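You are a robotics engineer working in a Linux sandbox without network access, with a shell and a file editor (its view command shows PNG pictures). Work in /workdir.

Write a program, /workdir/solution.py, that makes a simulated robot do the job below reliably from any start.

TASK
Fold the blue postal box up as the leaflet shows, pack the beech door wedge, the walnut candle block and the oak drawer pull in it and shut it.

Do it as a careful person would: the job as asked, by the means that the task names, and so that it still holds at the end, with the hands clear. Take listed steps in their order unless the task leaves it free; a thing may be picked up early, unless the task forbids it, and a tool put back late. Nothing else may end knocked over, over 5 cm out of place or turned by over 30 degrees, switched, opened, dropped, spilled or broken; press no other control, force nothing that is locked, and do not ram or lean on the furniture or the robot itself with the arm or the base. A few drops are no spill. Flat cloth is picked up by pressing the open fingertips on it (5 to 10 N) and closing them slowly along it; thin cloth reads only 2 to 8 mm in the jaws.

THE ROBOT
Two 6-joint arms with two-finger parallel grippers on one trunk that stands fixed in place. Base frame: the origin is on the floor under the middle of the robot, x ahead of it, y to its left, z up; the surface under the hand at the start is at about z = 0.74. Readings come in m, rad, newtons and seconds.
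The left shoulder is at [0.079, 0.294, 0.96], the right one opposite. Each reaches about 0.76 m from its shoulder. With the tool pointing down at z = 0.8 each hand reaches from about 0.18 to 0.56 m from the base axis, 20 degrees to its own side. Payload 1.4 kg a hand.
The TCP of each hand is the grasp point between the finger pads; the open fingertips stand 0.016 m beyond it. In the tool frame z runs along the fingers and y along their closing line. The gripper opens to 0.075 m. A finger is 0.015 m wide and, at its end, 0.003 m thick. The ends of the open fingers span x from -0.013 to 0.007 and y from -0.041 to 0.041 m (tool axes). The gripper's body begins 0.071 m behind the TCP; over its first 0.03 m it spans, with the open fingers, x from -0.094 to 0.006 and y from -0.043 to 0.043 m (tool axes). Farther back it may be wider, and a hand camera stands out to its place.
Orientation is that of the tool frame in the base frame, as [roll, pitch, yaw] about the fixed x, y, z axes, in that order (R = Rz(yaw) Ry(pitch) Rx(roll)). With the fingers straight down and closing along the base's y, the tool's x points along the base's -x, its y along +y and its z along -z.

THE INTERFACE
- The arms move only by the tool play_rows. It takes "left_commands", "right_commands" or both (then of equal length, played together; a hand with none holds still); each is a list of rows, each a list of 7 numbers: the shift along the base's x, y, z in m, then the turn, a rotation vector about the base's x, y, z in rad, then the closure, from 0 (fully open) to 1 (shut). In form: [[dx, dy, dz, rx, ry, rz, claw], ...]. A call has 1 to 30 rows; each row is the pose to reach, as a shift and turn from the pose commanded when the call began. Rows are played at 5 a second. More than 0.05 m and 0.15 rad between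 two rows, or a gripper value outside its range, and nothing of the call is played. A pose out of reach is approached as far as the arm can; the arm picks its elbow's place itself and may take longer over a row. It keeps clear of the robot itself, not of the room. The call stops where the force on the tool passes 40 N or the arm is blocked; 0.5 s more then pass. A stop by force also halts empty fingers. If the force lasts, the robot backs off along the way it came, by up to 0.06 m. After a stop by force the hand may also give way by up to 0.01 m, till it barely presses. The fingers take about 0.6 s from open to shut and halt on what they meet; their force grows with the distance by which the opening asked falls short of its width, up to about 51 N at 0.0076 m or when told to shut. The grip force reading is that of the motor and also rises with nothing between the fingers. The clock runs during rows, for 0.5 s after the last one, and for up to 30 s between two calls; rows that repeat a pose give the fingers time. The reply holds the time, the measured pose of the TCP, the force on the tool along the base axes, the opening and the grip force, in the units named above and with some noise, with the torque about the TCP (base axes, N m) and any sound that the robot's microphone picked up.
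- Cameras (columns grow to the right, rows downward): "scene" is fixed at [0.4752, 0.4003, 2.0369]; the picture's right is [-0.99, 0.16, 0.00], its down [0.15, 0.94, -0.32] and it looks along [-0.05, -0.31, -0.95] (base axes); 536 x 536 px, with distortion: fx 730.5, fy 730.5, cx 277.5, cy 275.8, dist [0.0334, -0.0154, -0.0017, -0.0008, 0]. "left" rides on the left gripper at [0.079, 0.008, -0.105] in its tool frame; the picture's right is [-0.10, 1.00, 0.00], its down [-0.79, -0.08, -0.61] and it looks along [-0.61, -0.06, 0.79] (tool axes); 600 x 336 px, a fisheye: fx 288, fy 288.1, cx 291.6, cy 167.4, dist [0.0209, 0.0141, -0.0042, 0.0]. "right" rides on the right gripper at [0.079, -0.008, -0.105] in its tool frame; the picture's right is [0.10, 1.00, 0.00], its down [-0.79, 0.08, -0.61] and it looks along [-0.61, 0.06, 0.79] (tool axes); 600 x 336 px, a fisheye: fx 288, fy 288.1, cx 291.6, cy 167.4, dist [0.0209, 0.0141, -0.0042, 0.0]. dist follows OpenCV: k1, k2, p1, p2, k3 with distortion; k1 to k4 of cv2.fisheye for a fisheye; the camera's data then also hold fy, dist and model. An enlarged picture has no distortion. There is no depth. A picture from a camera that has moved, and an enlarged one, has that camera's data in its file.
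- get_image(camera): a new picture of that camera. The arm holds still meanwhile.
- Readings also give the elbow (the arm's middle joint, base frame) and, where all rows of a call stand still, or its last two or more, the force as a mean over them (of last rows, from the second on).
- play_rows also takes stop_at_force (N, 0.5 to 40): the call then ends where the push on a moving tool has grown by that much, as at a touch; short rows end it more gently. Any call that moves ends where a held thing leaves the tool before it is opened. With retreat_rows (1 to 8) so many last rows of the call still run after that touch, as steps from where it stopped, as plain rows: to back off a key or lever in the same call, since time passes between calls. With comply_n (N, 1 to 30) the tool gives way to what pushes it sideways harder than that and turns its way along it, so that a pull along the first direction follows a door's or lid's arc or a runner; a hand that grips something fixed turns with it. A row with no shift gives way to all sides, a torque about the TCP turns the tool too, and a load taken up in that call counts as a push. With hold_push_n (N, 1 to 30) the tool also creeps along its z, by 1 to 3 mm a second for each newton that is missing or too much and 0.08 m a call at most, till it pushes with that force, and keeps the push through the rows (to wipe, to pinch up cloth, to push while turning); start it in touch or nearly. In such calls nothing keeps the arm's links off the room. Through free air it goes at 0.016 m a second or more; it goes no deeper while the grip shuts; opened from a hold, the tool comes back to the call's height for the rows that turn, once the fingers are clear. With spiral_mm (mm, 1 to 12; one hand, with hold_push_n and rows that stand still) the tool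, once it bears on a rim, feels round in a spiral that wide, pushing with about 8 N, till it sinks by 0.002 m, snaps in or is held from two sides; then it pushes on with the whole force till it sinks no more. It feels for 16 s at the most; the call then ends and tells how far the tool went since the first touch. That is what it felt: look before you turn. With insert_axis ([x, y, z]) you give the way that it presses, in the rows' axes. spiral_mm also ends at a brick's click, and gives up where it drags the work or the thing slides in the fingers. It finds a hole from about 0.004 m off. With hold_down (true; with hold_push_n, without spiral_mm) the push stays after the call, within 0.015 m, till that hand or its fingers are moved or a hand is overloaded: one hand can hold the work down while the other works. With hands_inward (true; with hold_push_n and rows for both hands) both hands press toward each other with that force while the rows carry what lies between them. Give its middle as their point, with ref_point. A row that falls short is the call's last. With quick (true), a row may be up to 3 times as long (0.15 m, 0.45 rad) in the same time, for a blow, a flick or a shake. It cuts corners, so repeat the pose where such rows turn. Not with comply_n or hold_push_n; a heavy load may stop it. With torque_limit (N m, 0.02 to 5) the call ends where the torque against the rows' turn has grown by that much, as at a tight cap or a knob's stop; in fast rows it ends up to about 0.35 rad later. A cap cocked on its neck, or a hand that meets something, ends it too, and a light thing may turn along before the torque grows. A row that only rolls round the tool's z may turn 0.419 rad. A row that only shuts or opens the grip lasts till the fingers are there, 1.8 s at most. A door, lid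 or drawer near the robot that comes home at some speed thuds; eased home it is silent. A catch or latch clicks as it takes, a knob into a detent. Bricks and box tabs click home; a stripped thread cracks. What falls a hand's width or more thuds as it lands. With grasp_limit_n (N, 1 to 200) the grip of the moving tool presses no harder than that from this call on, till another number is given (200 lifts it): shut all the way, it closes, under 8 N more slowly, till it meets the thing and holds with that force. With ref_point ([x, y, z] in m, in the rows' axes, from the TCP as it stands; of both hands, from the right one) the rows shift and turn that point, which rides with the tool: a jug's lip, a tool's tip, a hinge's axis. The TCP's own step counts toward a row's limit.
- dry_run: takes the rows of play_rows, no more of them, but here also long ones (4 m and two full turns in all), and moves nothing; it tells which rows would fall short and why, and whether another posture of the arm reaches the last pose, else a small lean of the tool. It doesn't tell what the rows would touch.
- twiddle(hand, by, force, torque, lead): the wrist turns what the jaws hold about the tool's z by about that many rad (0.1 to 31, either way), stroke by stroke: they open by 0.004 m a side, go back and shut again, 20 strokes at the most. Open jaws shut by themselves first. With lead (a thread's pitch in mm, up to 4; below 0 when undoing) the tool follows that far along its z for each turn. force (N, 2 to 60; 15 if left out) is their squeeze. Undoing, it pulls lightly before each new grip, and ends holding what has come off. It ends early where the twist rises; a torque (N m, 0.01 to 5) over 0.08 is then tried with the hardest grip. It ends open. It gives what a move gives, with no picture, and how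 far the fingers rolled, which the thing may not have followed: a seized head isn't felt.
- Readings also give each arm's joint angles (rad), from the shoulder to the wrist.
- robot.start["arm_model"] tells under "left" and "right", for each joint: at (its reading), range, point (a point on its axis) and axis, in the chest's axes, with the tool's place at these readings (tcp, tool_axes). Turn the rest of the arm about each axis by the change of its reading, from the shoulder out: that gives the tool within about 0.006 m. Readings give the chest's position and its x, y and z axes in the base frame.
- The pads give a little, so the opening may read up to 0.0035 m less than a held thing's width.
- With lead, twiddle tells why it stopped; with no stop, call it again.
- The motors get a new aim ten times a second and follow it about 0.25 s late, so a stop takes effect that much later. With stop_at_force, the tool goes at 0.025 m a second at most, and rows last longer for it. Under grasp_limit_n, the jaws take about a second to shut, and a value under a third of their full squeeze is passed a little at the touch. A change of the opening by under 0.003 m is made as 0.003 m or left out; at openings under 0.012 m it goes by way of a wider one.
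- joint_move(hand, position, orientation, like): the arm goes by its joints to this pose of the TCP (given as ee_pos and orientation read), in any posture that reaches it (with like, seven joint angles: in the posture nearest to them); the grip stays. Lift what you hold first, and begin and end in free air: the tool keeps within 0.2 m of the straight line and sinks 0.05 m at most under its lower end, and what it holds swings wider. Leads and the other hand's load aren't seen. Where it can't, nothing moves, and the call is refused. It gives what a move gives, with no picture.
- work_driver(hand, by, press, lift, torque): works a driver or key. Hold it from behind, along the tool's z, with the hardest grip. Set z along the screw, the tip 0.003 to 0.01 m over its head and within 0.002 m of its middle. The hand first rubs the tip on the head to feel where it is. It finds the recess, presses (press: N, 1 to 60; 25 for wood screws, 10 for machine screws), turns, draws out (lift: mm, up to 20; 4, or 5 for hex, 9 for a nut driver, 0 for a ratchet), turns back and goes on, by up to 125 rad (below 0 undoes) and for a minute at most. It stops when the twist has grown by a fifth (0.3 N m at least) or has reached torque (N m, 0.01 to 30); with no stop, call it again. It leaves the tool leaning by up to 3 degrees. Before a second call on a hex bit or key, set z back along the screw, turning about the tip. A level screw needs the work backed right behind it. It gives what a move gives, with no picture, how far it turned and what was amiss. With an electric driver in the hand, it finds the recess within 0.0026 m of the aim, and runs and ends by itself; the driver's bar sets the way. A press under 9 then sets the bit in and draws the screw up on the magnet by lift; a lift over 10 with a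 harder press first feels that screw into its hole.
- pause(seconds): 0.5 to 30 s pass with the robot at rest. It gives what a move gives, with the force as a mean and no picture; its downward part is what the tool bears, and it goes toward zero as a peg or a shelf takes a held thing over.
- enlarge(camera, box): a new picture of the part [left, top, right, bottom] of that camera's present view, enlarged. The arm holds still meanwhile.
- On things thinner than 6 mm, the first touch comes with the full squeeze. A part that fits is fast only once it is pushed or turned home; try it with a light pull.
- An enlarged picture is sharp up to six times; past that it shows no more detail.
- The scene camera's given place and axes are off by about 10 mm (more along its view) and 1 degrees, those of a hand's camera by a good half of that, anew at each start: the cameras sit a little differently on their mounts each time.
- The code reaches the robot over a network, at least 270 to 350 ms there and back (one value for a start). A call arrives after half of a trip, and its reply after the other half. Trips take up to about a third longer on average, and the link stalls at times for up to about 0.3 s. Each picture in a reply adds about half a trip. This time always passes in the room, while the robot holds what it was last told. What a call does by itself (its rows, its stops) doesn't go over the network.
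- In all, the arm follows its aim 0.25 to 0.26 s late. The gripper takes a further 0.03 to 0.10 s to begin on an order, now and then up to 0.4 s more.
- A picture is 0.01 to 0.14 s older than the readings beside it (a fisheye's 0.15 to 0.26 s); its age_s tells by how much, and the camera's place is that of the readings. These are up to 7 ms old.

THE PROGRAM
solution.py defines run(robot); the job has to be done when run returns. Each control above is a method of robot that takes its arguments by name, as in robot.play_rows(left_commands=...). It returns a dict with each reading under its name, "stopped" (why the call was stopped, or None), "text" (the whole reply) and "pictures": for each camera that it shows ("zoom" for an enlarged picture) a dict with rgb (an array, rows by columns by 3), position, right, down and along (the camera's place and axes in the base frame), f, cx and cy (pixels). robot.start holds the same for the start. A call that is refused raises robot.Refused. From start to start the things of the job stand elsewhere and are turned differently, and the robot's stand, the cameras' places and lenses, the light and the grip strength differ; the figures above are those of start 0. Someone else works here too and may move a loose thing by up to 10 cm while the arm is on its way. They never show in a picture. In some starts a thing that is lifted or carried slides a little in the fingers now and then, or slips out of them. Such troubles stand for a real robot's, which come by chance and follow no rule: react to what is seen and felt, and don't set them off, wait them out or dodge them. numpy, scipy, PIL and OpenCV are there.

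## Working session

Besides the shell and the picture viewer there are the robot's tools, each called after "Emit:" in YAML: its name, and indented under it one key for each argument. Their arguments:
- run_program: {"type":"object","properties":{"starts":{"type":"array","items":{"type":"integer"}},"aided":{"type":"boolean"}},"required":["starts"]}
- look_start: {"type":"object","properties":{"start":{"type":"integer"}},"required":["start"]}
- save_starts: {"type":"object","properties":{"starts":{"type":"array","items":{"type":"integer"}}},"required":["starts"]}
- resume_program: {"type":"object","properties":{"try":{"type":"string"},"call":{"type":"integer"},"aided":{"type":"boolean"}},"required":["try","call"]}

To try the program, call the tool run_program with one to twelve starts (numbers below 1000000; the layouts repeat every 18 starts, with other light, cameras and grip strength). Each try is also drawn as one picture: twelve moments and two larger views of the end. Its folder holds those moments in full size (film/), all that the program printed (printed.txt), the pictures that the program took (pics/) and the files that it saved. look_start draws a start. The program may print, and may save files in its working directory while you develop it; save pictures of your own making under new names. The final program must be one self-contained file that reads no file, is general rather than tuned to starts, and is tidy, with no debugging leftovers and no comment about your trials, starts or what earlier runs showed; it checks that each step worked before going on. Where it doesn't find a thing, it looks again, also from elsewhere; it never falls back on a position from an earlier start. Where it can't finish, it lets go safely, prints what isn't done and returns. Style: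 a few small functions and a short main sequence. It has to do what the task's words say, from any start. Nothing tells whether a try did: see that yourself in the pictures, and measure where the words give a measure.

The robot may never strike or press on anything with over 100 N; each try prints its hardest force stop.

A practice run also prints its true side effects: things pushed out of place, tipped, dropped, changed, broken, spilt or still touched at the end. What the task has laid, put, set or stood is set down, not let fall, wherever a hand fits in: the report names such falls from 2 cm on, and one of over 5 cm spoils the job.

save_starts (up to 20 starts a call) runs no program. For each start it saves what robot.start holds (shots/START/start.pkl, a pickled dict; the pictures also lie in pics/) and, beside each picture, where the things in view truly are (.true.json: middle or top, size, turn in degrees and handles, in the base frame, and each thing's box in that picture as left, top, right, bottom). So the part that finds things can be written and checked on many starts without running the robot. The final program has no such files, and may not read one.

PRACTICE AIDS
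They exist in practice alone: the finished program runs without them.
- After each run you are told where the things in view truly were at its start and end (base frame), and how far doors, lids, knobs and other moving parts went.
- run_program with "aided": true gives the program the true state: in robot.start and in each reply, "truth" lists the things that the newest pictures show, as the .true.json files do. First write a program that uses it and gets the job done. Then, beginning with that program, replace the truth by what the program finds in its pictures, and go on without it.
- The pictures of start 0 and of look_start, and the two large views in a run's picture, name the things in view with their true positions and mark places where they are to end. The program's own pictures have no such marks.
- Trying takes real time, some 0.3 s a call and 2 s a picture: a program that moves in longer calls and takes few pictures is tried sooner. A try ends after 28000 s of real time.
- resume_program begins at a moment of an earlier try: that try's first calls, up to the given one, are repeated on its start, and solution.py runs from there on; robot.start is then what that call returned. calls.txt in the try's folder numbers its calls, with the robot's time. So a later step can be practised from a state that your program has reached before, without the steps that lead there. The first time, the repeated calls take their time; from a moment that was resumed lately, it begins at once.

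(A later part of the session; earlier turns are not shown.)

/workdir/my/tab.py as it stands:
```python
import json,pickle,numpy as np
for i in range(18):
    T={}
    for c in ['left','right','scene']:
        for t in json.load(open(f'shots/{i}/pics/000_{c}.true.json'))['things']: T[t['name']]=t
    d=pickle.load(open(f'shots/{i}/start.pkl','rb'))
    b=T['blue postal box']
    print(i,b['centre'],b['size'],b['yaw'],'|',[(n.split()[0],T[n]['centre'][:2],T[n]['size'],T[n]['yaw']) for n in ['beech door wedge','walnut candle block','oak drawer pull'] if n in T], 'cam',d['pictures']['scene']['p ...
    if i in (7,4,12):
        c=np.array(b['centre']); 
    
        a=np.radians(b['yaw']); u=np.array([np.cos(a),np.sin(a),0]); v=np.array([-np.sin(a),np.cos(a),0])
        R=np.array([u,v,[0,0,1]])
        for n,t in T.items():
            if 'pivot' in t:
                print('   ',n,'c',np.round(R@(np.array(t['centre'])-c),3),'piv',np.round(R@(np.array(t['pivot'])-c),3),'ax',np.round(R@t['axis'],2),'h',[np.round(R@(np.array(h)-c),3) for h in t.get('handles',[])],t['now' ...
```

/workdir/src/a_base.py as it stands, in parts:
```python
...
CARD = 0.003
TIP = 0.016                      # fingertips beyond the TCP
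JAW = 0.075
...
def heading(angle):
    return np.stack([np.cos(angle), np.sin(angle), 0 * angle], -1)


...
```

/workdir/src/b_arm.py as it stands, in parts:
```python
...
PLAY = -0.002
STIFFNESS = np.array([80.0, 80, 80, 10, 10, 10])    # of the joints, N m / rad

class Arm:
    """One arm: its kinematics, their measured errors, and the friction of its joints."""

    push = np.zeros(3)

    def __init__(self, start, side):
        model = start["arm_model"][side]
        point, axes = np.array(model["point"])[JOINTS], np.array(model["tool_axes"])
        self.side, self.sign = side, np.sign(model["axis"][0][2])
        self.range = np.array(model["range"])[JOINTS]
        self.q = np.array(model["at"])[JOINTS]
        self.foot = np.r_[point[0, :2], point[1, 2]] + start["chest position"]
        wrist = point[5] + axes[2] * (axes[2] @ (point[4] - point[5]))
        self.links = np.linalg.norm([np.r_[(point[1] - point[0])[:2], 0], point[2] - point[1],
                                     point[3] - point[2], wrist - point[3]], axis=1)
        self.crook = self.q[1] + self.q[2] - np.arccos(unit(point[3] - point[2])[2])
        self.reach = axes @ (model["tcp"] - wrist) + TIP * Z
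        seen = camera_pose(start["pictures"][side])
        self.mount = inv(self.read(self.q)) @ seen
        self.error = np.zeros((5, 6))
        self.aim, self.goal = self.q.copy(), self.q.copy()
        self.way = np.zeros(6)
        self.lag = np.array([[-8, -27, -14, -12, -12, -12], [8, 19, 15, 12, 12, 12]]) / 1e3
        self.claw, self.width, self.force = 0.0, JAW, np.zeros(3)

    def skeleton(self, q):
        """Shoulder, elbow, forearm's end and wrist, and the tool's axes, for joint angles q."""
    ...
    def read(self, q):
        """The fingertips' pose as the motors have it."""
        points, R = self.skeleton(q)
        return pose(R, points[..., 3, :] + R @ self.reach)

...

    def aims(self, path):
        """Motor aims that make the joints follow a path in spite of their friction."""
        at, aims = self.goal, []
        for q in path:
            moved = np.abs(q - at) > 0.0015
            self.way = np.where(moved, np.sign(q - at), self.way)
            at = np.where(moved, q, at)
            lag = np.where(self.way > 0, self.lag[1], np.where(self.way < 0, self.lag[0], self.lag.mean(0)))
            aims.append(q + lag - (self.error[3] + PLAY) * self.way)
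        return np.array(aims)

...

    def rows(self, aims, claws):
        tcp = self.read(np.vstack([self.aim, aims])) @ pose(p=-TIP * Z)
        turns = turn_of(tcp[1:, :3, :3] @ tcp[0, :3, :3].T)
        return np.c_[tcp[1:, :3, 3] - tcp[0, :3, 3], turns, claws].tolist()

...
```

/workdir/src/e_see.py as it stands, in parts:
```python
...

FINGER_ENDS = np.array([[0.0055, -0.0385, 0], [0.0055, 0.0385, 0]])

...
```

View /workdir/start0/pics/000_scene.png

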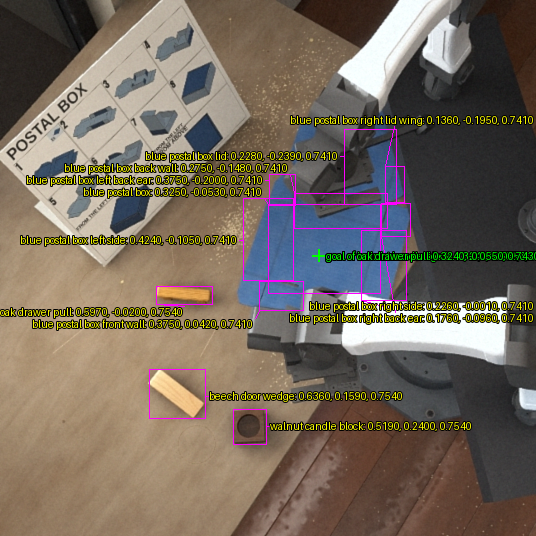

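View /workdir/my/top0.png

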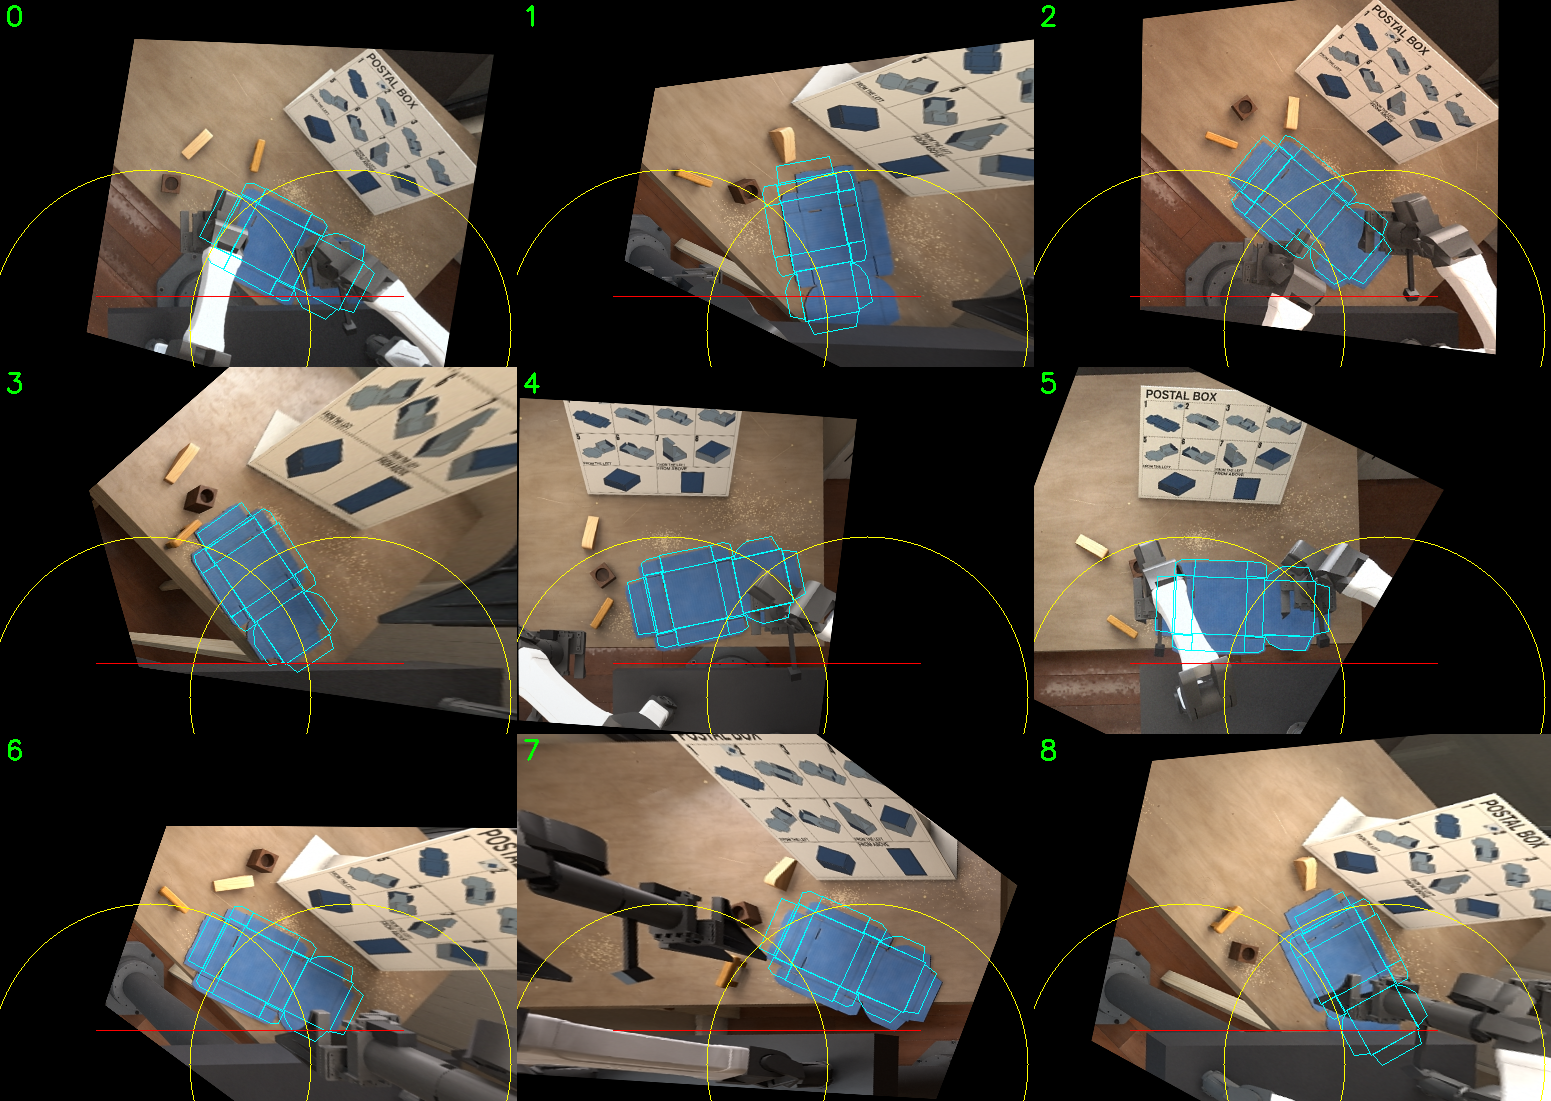

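```bash
cd /workdir; python3 my/tab.py; ls runs | tail -30; ls runs/003*/pics | head -30
```

```text
0 [0.325, -0.053, 0.741] [0.173, 0.163, 0.003] 152.0 | [('beech', [0.636, 0.159], [0.1, 0.032, 0.028], 133.0), ('walnut', [0.519, 0.24], [0.054, 0.054, 0.028], -7.0), ('oak', [0.597, -0.02], [0.1, 0.022, 0.028], 164.0)] cam [0.4752 0.4003 2.0369] 730.5 [0.3481, 0.1877, 0.9492] [0.2595, -0.0741, 0.9799]
1 [0.38, -0.143, 0.741] [0.173, 0.163, 0.003] 101.0 | [('beech', [0.633, 0.01], [0.1, 0.032, 0.028], -156.0), ('walnut', [0.5, 0.126], [0.054, 0.054, 0.028], -155.0), ('oak', [0.536, 0.276], [0.1, 0.022, 0.028], -110.0)] cam [0.5932 0.8081 1.3618] 719.9 [0.326, 0.5193, 0.9522] [0.3141, -0.1076, 0.9501]
2 [0.459, -0.03, 0.741] [0.173, 0.163, 0.003] 140.0 | [('beech', [0.726, -0.023], [0.1, 0.032, 0.028], -10.0), ('walnut', [0.742, 0.121], [0.054, 0.054, 0.028], -53.0), ('oak', [0.644, 0.191], [0.1, 0.022, 0.028], -111.0)] cam [0.543  0.4321 2.0102] 730.5 [0.3043, 0.1434, 0.9997] [0.3588, -0.162, 0.9499]
3 [0.441, -0.014, 0.741] [0.173, 0.163, 0.003] 124.0 | [('beech', [0.748, 0.218], [0.1, 0.032, 0.028], 150.0), ('walnut', [0.643, 0.159], [0.054, 0.054, 0.028], 165.0), ('oak', [0.536, 0.213], [0.1, 0.022, 0.028], -47.0)] cam [0.2913 0.8155 1.1933] 540.1 [0.2845, 0.1755, 0.9947] [0.3205, -0.0834, 0.9503]
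4 [0.365, 0.217, 0.741] [0.173, 0.163, 0.003] -168.0 | [('beech', [0.561, 0.518], [0.1, 0.032, 0.028], -9.0), ('walnut', [0.432, 0.48], [0.054, 0.054, 0.028], -143.0), ('oak', [0.32, 0.482], [0.1, 0.022, 0.028], -32.0)] cam [0.2639 0.2622 1.7632] 575.3 [0.1601, 0.548, 0.9756] [0.2682, 0.032, 0.9514]
    blue postal box right back ear c [0.112 0.108 0.   ] piv [0.112 0.079 0.   ] ax [1. 0. 0.] h [array([0.107, 0.13 , 0.   ])] 0.0 [90.0, 0.0]
    blue postal box right lid wing c [0.101 0.214 0.   ] piv [0.08 0.21 0.  ] ax [ 0. -1.  0.] h [array([0.115, 0.226, 0.   ])] 0.0 [90.0, 0.0]
    blue postal box lid c [-0.001  0.21   0.   ] piv [-0.     0.133  0.   ] ax [1. 0. 0.] h [] 0.0 [90.0, 0.0]
    blue postal box back wall c [-0.001  0.107  0.   ] piv [0.    0.082 0.   ] ax [1. 0. 0.] h [] -0.0 [90.0, 0.0]
    blue postal box right side c [0.113 0.001 0.   ] piv [0.087 0.001 0.   ] ax [ 0. -1.  0.] h [] -0.0 [90.0, 0.0]
    blue postal box lid flap c [-0.001  0.307  0.   ] piv [-0.002  0.286  0.   ] ax [1. 0. 0.] h [array([-0.001,  0.321,  0.   ])] 0.0 [90.0, 0.0]
    blue postal box inner wall c [ 0.001 -0.164  0.   ] piv [ 0.001 -0.139  0.   ] ax [-1. -0.  0.] h [array([ 0.001, -0.181,  0.   ])] -0.0 [90.0, 0.0]
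    blue postal box left lid wing c [-0.103  0.212  0.   ] piv [-0.083  0.209  0.   ] ax [-0.  1.  0.] h [array([-0.118,  0.224,  0.   ])] 0.0 [90.0, 0.0]
    blue postal box left back ear c [-0.112  0.107  0.   ] piv [-0.113  0.078  0.   ] ax [1. 0. 0.] h [array([-0.103,  0.128,  0.   ])] 0.0 [90.0, 0.0]
    blue postal box right front ear c [ 0.112 -0.107  0.   ] piv [ 0.113 -0.077  0.   ] ax [-1. -0.  0.] h [array([ 0.108, -0.129,  0.   ])] -0.0 [90.0, 0.0]
    blue postal box wall top c [ 0.001 -0.136  0.   ] piv [ 0.001 -0.132  0.   ] ax [-1. -0.  0.] h [] -0.0 [90.0, 0.0]
5 [0.333, 0.193, 0.741] [0.173, 0.163, 0.003] 178.0 | [('beech', [0.522, 0.565], [0.1, 0.032, 0.028], 56.0), ('walnut', [0.455, 0.424], [0.054, 0.054, 0.028], -74.0), ('oak', [0.282, 0.48], [0.1, 0.022, 0.028], -125.0)] cam [0.0697 0.4352 2.0802] 699.4 [0.2662, 0.3778, 0.9482] [0.2678, 0.0366, 0.9514]
6 [0.357, -0.019, 0.741] [0.173, 0.163, 0.003] 153.0 | [('beech', [0.608, 0.043], [0.1, 0.032, 0.028], 100.0), ('walnut', [0.675, -0.045], [0.054, 0.054, 0.028], 155.0), ('oak', [0.562, 0.226], [0.1, 0.022, 0.028], 47.0)] cam [0.6117 0.6796 1.3823] 634.1 [0.3077, 0.1342, 0.9838] [0.3016, -0.1417, 1.021]
7 [0.405, -0.182, 0.741] [0.173, 0.163, 0.003] 156.0 | [('beech', [0.664, -0.032], [0.1, 0.032, 0.028], -19.0), ('walnut', [0.533, 0.073], [0.054, 0.054, 0.028], -71.0), ('oak', [0.362, 0.104], [0.1, 0.022, 0.028], -23.0)] cam [ 0.0816 -1.1783  1.549 ] 730.5 [0.2611, 0.0729, 1.0166] [0.3256, -0.2229, 0.9496]
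    blue postal box back wall c [0.    0.107 0.   ] piv [0.001 0.082 0.   ] ax [ 1. -0.  0.] h [] -0.0 [90.0, 0.0]
    blue postal box right back ear c [0.112 0.107 0.   ] piv [0.113 0.078 0.   ] ax [ 1. -0.  0.] h [array([0.108, 0.128, 0.   ])] 0.0 [90.0, 0.0]
    blue postal box right side c [ 0.112 -0.001  0.   ] piv [0.086 0.    0.   ] ax [-0. -1.  0.] h [] -0.0 [90.0, 0.0]
    blue postal box lid c [0.001 0.209 0.   ] piv [0.001 0.133 0.   ] ax [ 1. -0.  0.] h [] -0.0 [90.0, 0.0]
    blue postal box right lid wing c [0.103 0.212 0.   ] piv [0.083 0.21  0.   ] ax [-0. -1.  0.] h [array([0.118, 0.224, 0.   ])] 0.0 [90.0, 0.0]
    blue postal box left back ear c [-0.112  0.108  0.   ] piv [-0.112  0.079  0.   ] ax [ 1. -0.  0.] h [array([-0.102,  0.13 ,  0.   ])] 0.0 [90.0, 0.0]
    blue postal box left side c [-0.112  0.001  0.   ] piv [-0.087  0.001  0.   ] ax [0. 1. 0.] h [] -0.0 [90.0, 0.0]
    blue postal box front wall c [-0.001 -0.107  0.   ] piv [-0.    -0.081  0.   ] ax [-1.  0.  0.] h [] -0.0 [90.0, 0.0]
    blue postal box right front ear c [ 0.112 -0.108  0.   ] piv [ 0.112 -0.078  0.   ] ax [-1.  0.  0.] h [array([ 0.107, -0.131,  0.   ])] -0.0 [90.0, 0.0]
    blue postal box left lid wing c [-0.101  0.214  0.   ] piv [-0.081  0.21   0.   ] ax [0. 1. 0.] h [array([-0.116,  0.225,  0.   ])] 0.0 [90.0, 0.0]
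    blue postal box wall top c [-0.001 -0.136  0.   ] piv [-0.001 -0.132  0.   ] ax [-1.  0.  0.] h [] -0.0 [90.0, 0.0]
8 [0.375, -0.195, 0.741] [0.173, 0.163, 0.003] 119.0 | [('beech', [0.622, -0.089], [0.1, 0.032, 0.028], -160.0), ('walnut', [0.384, 0.106], [0.054, 0.054, 0.028], -102.0), ('oak', [0.486, 0.163], [0.1, 0.022, 0.028], 137.0)] cam [0.6964 1.2346 1.7326] 730.5 [0.319, 0.0887, 0.9503] [0.3299, -0.2184, 0.9868]
9 [0.363, -0.183, 0.741] [0.173, 0.163, 0.003] -146.0 | [('beech', [0.443, 0.173], [0.1, 0.032, 0.028], 166.0), ('walnut', [0.563, -0.005], [0.054, 0.054, 0.028], -55.0), ('oak', [0.343, 0.07], [0.1, 0.022, 0.028], -169.0)] cam [-0.0067  0.108   2.0532] 730.5 [0.3185, 0.0932, 0.9502] [0.3332, -0.2103, 0.9495]
10 [0.39, -0.125, 0.741] [0.173, 0.163, 0.003] 150.0 | [('beech', [0.502, 0.155], [0.1, 0.032, 0.028], 41.0), ('walnut', [0.701, 0.004], [0.054, 0.054, 0.028], 159.0), ('oak', [0.554, 0.083], [0.1, 0.022, 0.028], -35.0)] cam [0.2652 0.172  1.8284] 472.7 [0.2687, 0.4515, 0.983] [0.3541, -0.1724, 0.9494]
11 [0.445, -0.078, 0.741] [0.173, 0.163, 0.003] 125.0 | [('beech', [0.728, 0.017], [0.1, 0.032, 0.028], 66.0), ('walnut', [0.68, 0.112], [0.054, 0.054, 0.028], 52.0), ('oak', [0.784, 0.237], [0.1, 0.022, 0.028], 160.0)] cam [0.2009 0.5206 2.0853] 730.5 [0.316, 0.5311, 0.9523] [0.3195, -0.0947, 0.9497]
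12 [0.518, -0.247, 0.741] [0.173, 0.163, 0.003] 163.0 | [('beech', [0.759, -0.153], [0.1, 0.032, 0.028], 9.0), ('walnut', [0.694, -0.04], [0.054, 0.054, 0.028], -117.0), ('oak', [0.542, 0.056], [0.1, 0.022, 0.028], -92.0)] cam [0.6065 0.1189 1.7694] 565.4 [0.2671, 0.0451, 0.9524] [0.3259, -0.222, 0.9831]
    blue postal box right side c [ 0.112 -0.     0.   ] piv [ 0.086 -0.001  0.   ] ax [-0.01 -1.    0.  ] h [] 0.0 [90.0, 0.0]
    blue postal box right back ear c [0.113 0.107 0.   ] piv [0.113 0.078 0.   ] ax [ 1.   -0.01  0.  ] h [array([0.108, 0.128, 0.   ])] 0.0 [90.0, 0.0]
    blue postal box right front ear c [ 0.111 -0.108  0.   ] piv [ 0.112 -0.079  0.   ] ax [-1.    0.01  0.  ] h [array([ 0.107, -0.13 ,  0.   ])] -0.0 [90.0, 0.0]
    blue postal box right lid wing c [0.102 0.212 0.   ] piv [0.083 0.21  0.   ] ax [-0.01 -1.    0.  ] h [array([0.119, 0.224, 0.   ])] 0.0 [90.0, 0.0]
    blue postal box back wall c [0.    0.108 0.   ] piv [0.    0.082 0.   ] ax [ 1.   -0.01  0.  ] h [] -0.0 [90.0, 0.0]
    blue postal box front wall c [-0.001 -0.107  0.   ] piv [-0.001 -0.082  0.   ] ax [-1.    0.01  0.  ] h [] -0.0 [90.0, 0.0]
    blue postal box wall top c [-0.001 -0.136  0.   ] piv [-0.001 -0.132  0.   ] ax [-1.    0.01  0.  ] h [] -0.0 [90.0, 0.0]
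    blue postal box lid c [0.001 0.209 0.   ] piv [0.    0.133 0.   ] ax [ 1.   -0.01  0.  ] h [] 0.0 [90.0, 0.0]
    blue postal box inner wall c [-0.001 -0.164  0.   ] piv [-0.001 -0.139  0.   ] ax [-1.    0.01  0.  ] h [array([-0.001, -0.181,  0.   ])] -0.0 [90.0, 0.0]
    blue postal box left side c [-0.112  0.001  0.   ] piv [-0.087  0.001  0.   ] ax [0.01 1.   0.  ] h [] 0.0 [90.0, 0.0]
    blue postal box left back ear c [-0.111  0.108  0.   ] piv [-0.112  0.08   0.   ] ax [ 1.   -0.01  0.  ] h [array([-0.101,  0.13 ,  0.   ])] 0.0 [90.0, 0.0]
13 [0.347, -0.127, 0.741] [0.173, 0.163, 0.003] 121.0 | [('beech', [0.519, 0.201], [0.1, 0.032, 0.028], 113.0), ('walnut', [0.481, 0.086], [0.054, 0.054, 0.028], -85.0), ('oak', [0.661, 0.005], [0.1, 0.022, 0.028], -148.0)] cam [0.3035 0.1943 1.8686] 541.9 [0.3227, 0.5247, 0.9522] [0.3067, -0.1308, 0.9803]
14 [0.352, -0.131, 0.741] [0.173, 0.163, 0.003] 130.0 | [('beech', [0.511, 0.159], [0.1, 0.032, 0.028], -44.0), ('walnut', [0.419, 0.092], [0.054, 0.054, 0.028], -6.0), ('oak', [0.583, -0.023], [0.1, 0.022, 0.028], 82.0)] cam [0.3578 0.0914 1.8637] 526.3 [0.271, 0.4485, 1.0075] [0.354, -0.1705, 0.9501]
15 [0.393, -0.14, 0.741] [0.173, 0.163, 0.003] 162.0 | [('beech', [0.681, -0.042], [0.1, 0.032, 0.028], -94.0), ('walnut', [0.602, 0.124], [0.054, 0.054, 0.028], -161.0), ('oak', [0.5, 0.129], [0.1, 0.022, 0.028], 30.0)] cam [0.4132 0.2097 1.8248] 533.7 [0.2742, 0.4486, 1.0093] [0.3005, -0.1411, 1.0033]
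16 [0.416, -0.118, 0.741] [0.173, 0.163, 0.003] 143.0 | [('beech', [0.653, -0.133], [0.1, 0.032, 0.028], -117.0), ('walnut', [0.668, 0.026], [0.054, 0.054, 0.028], 0.0), ('oak', [0.567, 0.131], [0.1, 0.022, 0.028], -4.0)] cam [0.3969 0.1176 1.8423] 508.6 [0.2756, 0.4398, 0.9904] [0.2935, -0.1547, 1.0197]
17 [0.345, -0.17, 0.741] [0.173, 0.163, 0.003] 138.0 | [('beech', [0.683, -0.159], [0.1, 0.032, 0.028], 18.0), ('walnut', [0.635, -0.013], [0.054, 0.054, 0.028], 158.0), ('oak', [0.592, 0.133], [0.1, 0.022, 0.028], -166.0)] cam [0.1172 0.076  1.7246] 479.0 [0.3206, 0.0842, 0.9506] [0.2818, -0.1775, 0.9953]
002_start4
003_start3
004_start3
005_start12
005_start6
006_start6
007_start6
008_start6
009_start6
010_start6
011_start6
012_start6
013_start6
014_start6
015_start6
016_start6
017_start6
018_start6
019_start6
020_start22
020_start5
000_left.json
000_left.png
000_right.json
000_right.png
000_scene.json
000_scene.png
```

View /workdir/my/top1.png

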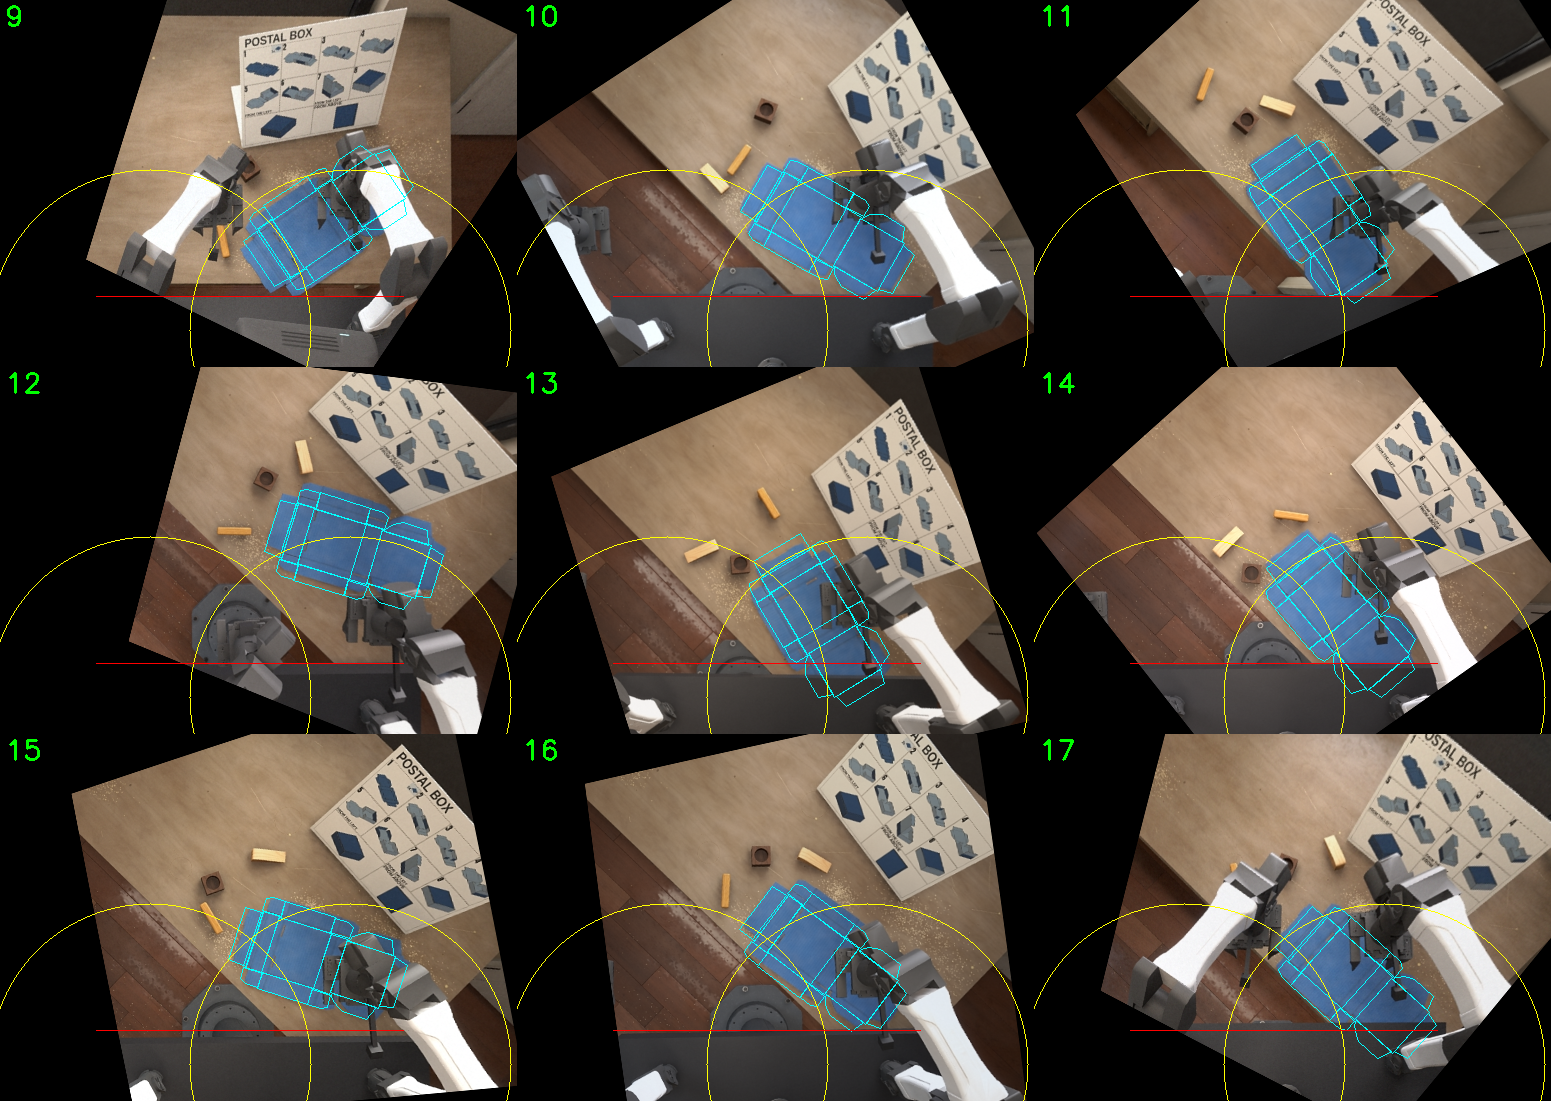

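```bash
cd /workdir; python3 - <<'E'
import re
p='src/a_base.py'; s=open(p).read()
s=s.replace("TIP = 0.016                      # fingertips beyond the TCP","TIP = 0.018                      # where the fingertips touch, beyond the TCP")
open(p,'w').write(s)
p='src/e_see.py'; s=open(p).read()
s=s.replace("[[0.0055, -0.0385, 0], [0.0055, 0.0385, 0]]","[[0.0055, -0.0385, -0.002], [0.0055, 0.0385, -0.002]]")
open(p,'w').write(s)
p='src/b_arm.py'; s=open(p).read()
s=s.replace("""        self.lag = np.array([[-8, -27, -14, -12, -12, -12], [8, 19, 15, 12, 12, 12]]) / 1e3
""","")
a=s.index("    def aims(self, path):"); b=s.index("    def rows(self")
s=s[:a]+'''    def lag(self, q, way):
        """How far the joints stay behind their aims: their friction grows with the weight they bear."""
        points, R = self.skeleton(q)
        out = heading(self.sign * q[0])
        shoulder, elbow, fore, wrist = points @ out
        hand = wrist + 0.07 * R[:, 2] @ out
        forearm = 9.8 * (hand - elbow) + 7.8 * (fore - elbow)
        load = np.array([0, forearm + 29.4 * (elbow - shoulder), forearm, 9.8 * (hand - fore),
                         0.7 * R[:, 2] @ np.cross(Z, out), 0])
        return way * (FRICTION[0] + FRICTION[1] * np.abs(load)) + FRICTION[2] * load

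    def aims(self, path):
        """Motor aims that make the joints follow a path in spite of their friction."""
        at, aims = self.goal, []
        for q in path:
            moved = np.abs(q - at) > 0.0015
            self.way = np.where(moved, np.sign(q - at), self.way)
            at = np.where(moved, q, at)
            aims.append(q + self.lag(q, self.way) - (self.error[3] + PLAY) * self.way)
        return np.array(aims)

    def nudged(self, q):
        """Aims for a small correction of an arm that stands free."""
        short = q - (self.error[3] + PLAY) * self.way - self.q
        way = np.where(np.abs(short) > 0.0025, np.sign(short), 0)
        back = self.q + 0.5 * short + 0.9 * self.lag(q, way)
        aim = np.where(way == 0, self.aim, np.where(way == self.way, self.aim + 0.9 * short, back))
        self.way = np.where(way == 0, self.way, way)
        return aim

'''+s[b:]
s=s.replace("STIFFNESS = ","""# In rad: each joint's friction, its growth with the load (N m), and the sag with that load.
FRICTION = np.array([[8.2, 8, 6, 11.5, 12, 12.7], [0, 2.1, 2.3, 4, 13, 0], [0, -0.4, -0.6, 0, 0, 0]]) / 1e3
STIFFNESS = """)
s=s.replace("    push = np.zeros(3)\n\n","")
s=s.replace("self.claw, self.width, self.force = 0.0, JAW, np.zeros(3)","self.claw, self.width, self.force, self.push = 0.0, JAW, np.zeros(3), np.zeros(3)")
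open(p,'w').write(s)
E
python3 - <<'E'
import json,glob,pickle
for f in sorted(glob.glob('/workdir/shots/*/pics/*.true.json')):
    for t in (lambda d: d if isinstance(d,list) else d.get('things',d))(json.load(open(f))):
        if 'leaflet' in t['name'].lower() or ('postal' not in t['name'] and not any(k in t['name'] for k in('beech','walnut','oak'))): print(f.split('/')[3],f.split('/')[-1],t)
E
python3 -c "
import json;d=json.load(open('/workdir/shots/6/pics/000_scene.true.json'));d=d if isinstance(d,list) else d['things']
for t in d:
    if 'postal box ' not in t['name']: print(t)"
```

```text
{'name': 'blue postal box', 'centre': [0.357, -0.019, 0.741], 'size': [0.173, 0.163, 0.003], 'yaw': 153.0, 'tilt': 0, 'foot_top_z': [0.74, 0.743], 'box': [227, 265, 352, 344]}
{'name': 'beech door wedge', 'centre': [0.608, 0.043, 0.754], 'size': [0.1, 0.032, 0.028], 'yaw': 100.0, 'tilt': 0, 'foot_top_z': [0.74, 0.768], 'box': [111, 333, 160, 400]}
{'name': 'walnut candle block', 'centre': [0.675, -0.045, 0.754], 'size': [0.054, 0.054, 0.028], 'yaw': 155.0, 'tilt': 0, 'foot_top_z': [0.74, 0.768], 'box': [50, 313, 103, 354]}
{'name': 'oak drawer pull', 'centre': [0.562, 0.226, 0.754], 'size': [0.1, 0.022, 0.028], 'yaw': 47.0, 'tilt': 0, 'foot_top_z': [0.74, 0.768], 'box': [170, 423, 227, 500]}
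```

```bash
cd /workdir; grep -rh -i "leaflet" runs/*/*.txt | cut -c1-400 | sort | uniq | head; python3 - <<'E'
import pickle,glob,runpy
G=runpy.run_path('/workdir/solution.py')
class U(pickle.Unpickler):
    def find_class(s,m,n):
        return G[n] if n in G and isinstance(G[n],type) and not m.startswith(('numpy','scipy')) else super().find_class(m,n)
d,o=U(open('/workdir/runs/019_start6/ck_ear.pkl','rb')).load()
for k,v in d['truth'].items():
    if 'leaf' in k or k in('side-','inner'): print(k,v)
print(d['last']['text'])
E
ls runs/004_start3/pics runs/003_start3/pics runs/002_start4/pics | head -60
```

```text
inner {'name': 'blue postal box inner wall', 'centre': [0.43, 0.128, 0.742], 'handles': [[0.437, 0.143, 0.742]], 'moves': 'turns', 'axis': [0.9, -0.44, 0.0], 'pivot': [0.419, 0.105, 0.742], 'now': -0.0, 'shut_open': [90.0, 0.0]}
side- {'name': 'blue postal box left side', 'centre': [0.459, -0.069, 0.741], 'moves': 'turns', 'axis': [-0.44, -0.9, 0.0], 'pivot': [0.436, -0.058, 0.741], 'now': 0.0, 'shut_open': [90.0, 0.0]}
box leaflet {'name': 'box leaflet', 'centre': [0.547, -0.325, 0.873], 'size': [0.42, 0.193, 0.265], 'yaw': -130.0, 'tilt': 0, 'foot_top_z': [0.74, 1.005]}
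taken
runs/002_start4/pics:
000_left.json
000_left.png
000_right.json
000_right.png
000_scene.json
000_scene.png
001_zoom.json
001_zoom.png
002_zoom.json
002_zoom.png
003_zoom.json
003_zoom.png
004_zoom.json
004_zoom.png
005_zoom.json
005_zoom.png
006_zoom.json
006_zoom.png

runs/003_start3/pics:
000_left.json
000_left.png
000_right.json
000_right.png
000_scene.json
000_scene.png

runs/004_start3/pics:
000_left.json
000_left.png
000_right.json
000_right.png
000_scene.json
000_scene.png
001_zoom.json
001_zoom.png
004_zoom.json
004_zoom.png
007_zoom.json
007_zoom.png
008_right.json
008_right.png
010_zoom.json
010_zoom.png
013_zoom.json
013_zoom.png
014_zoom.json
014_zoom.png
```

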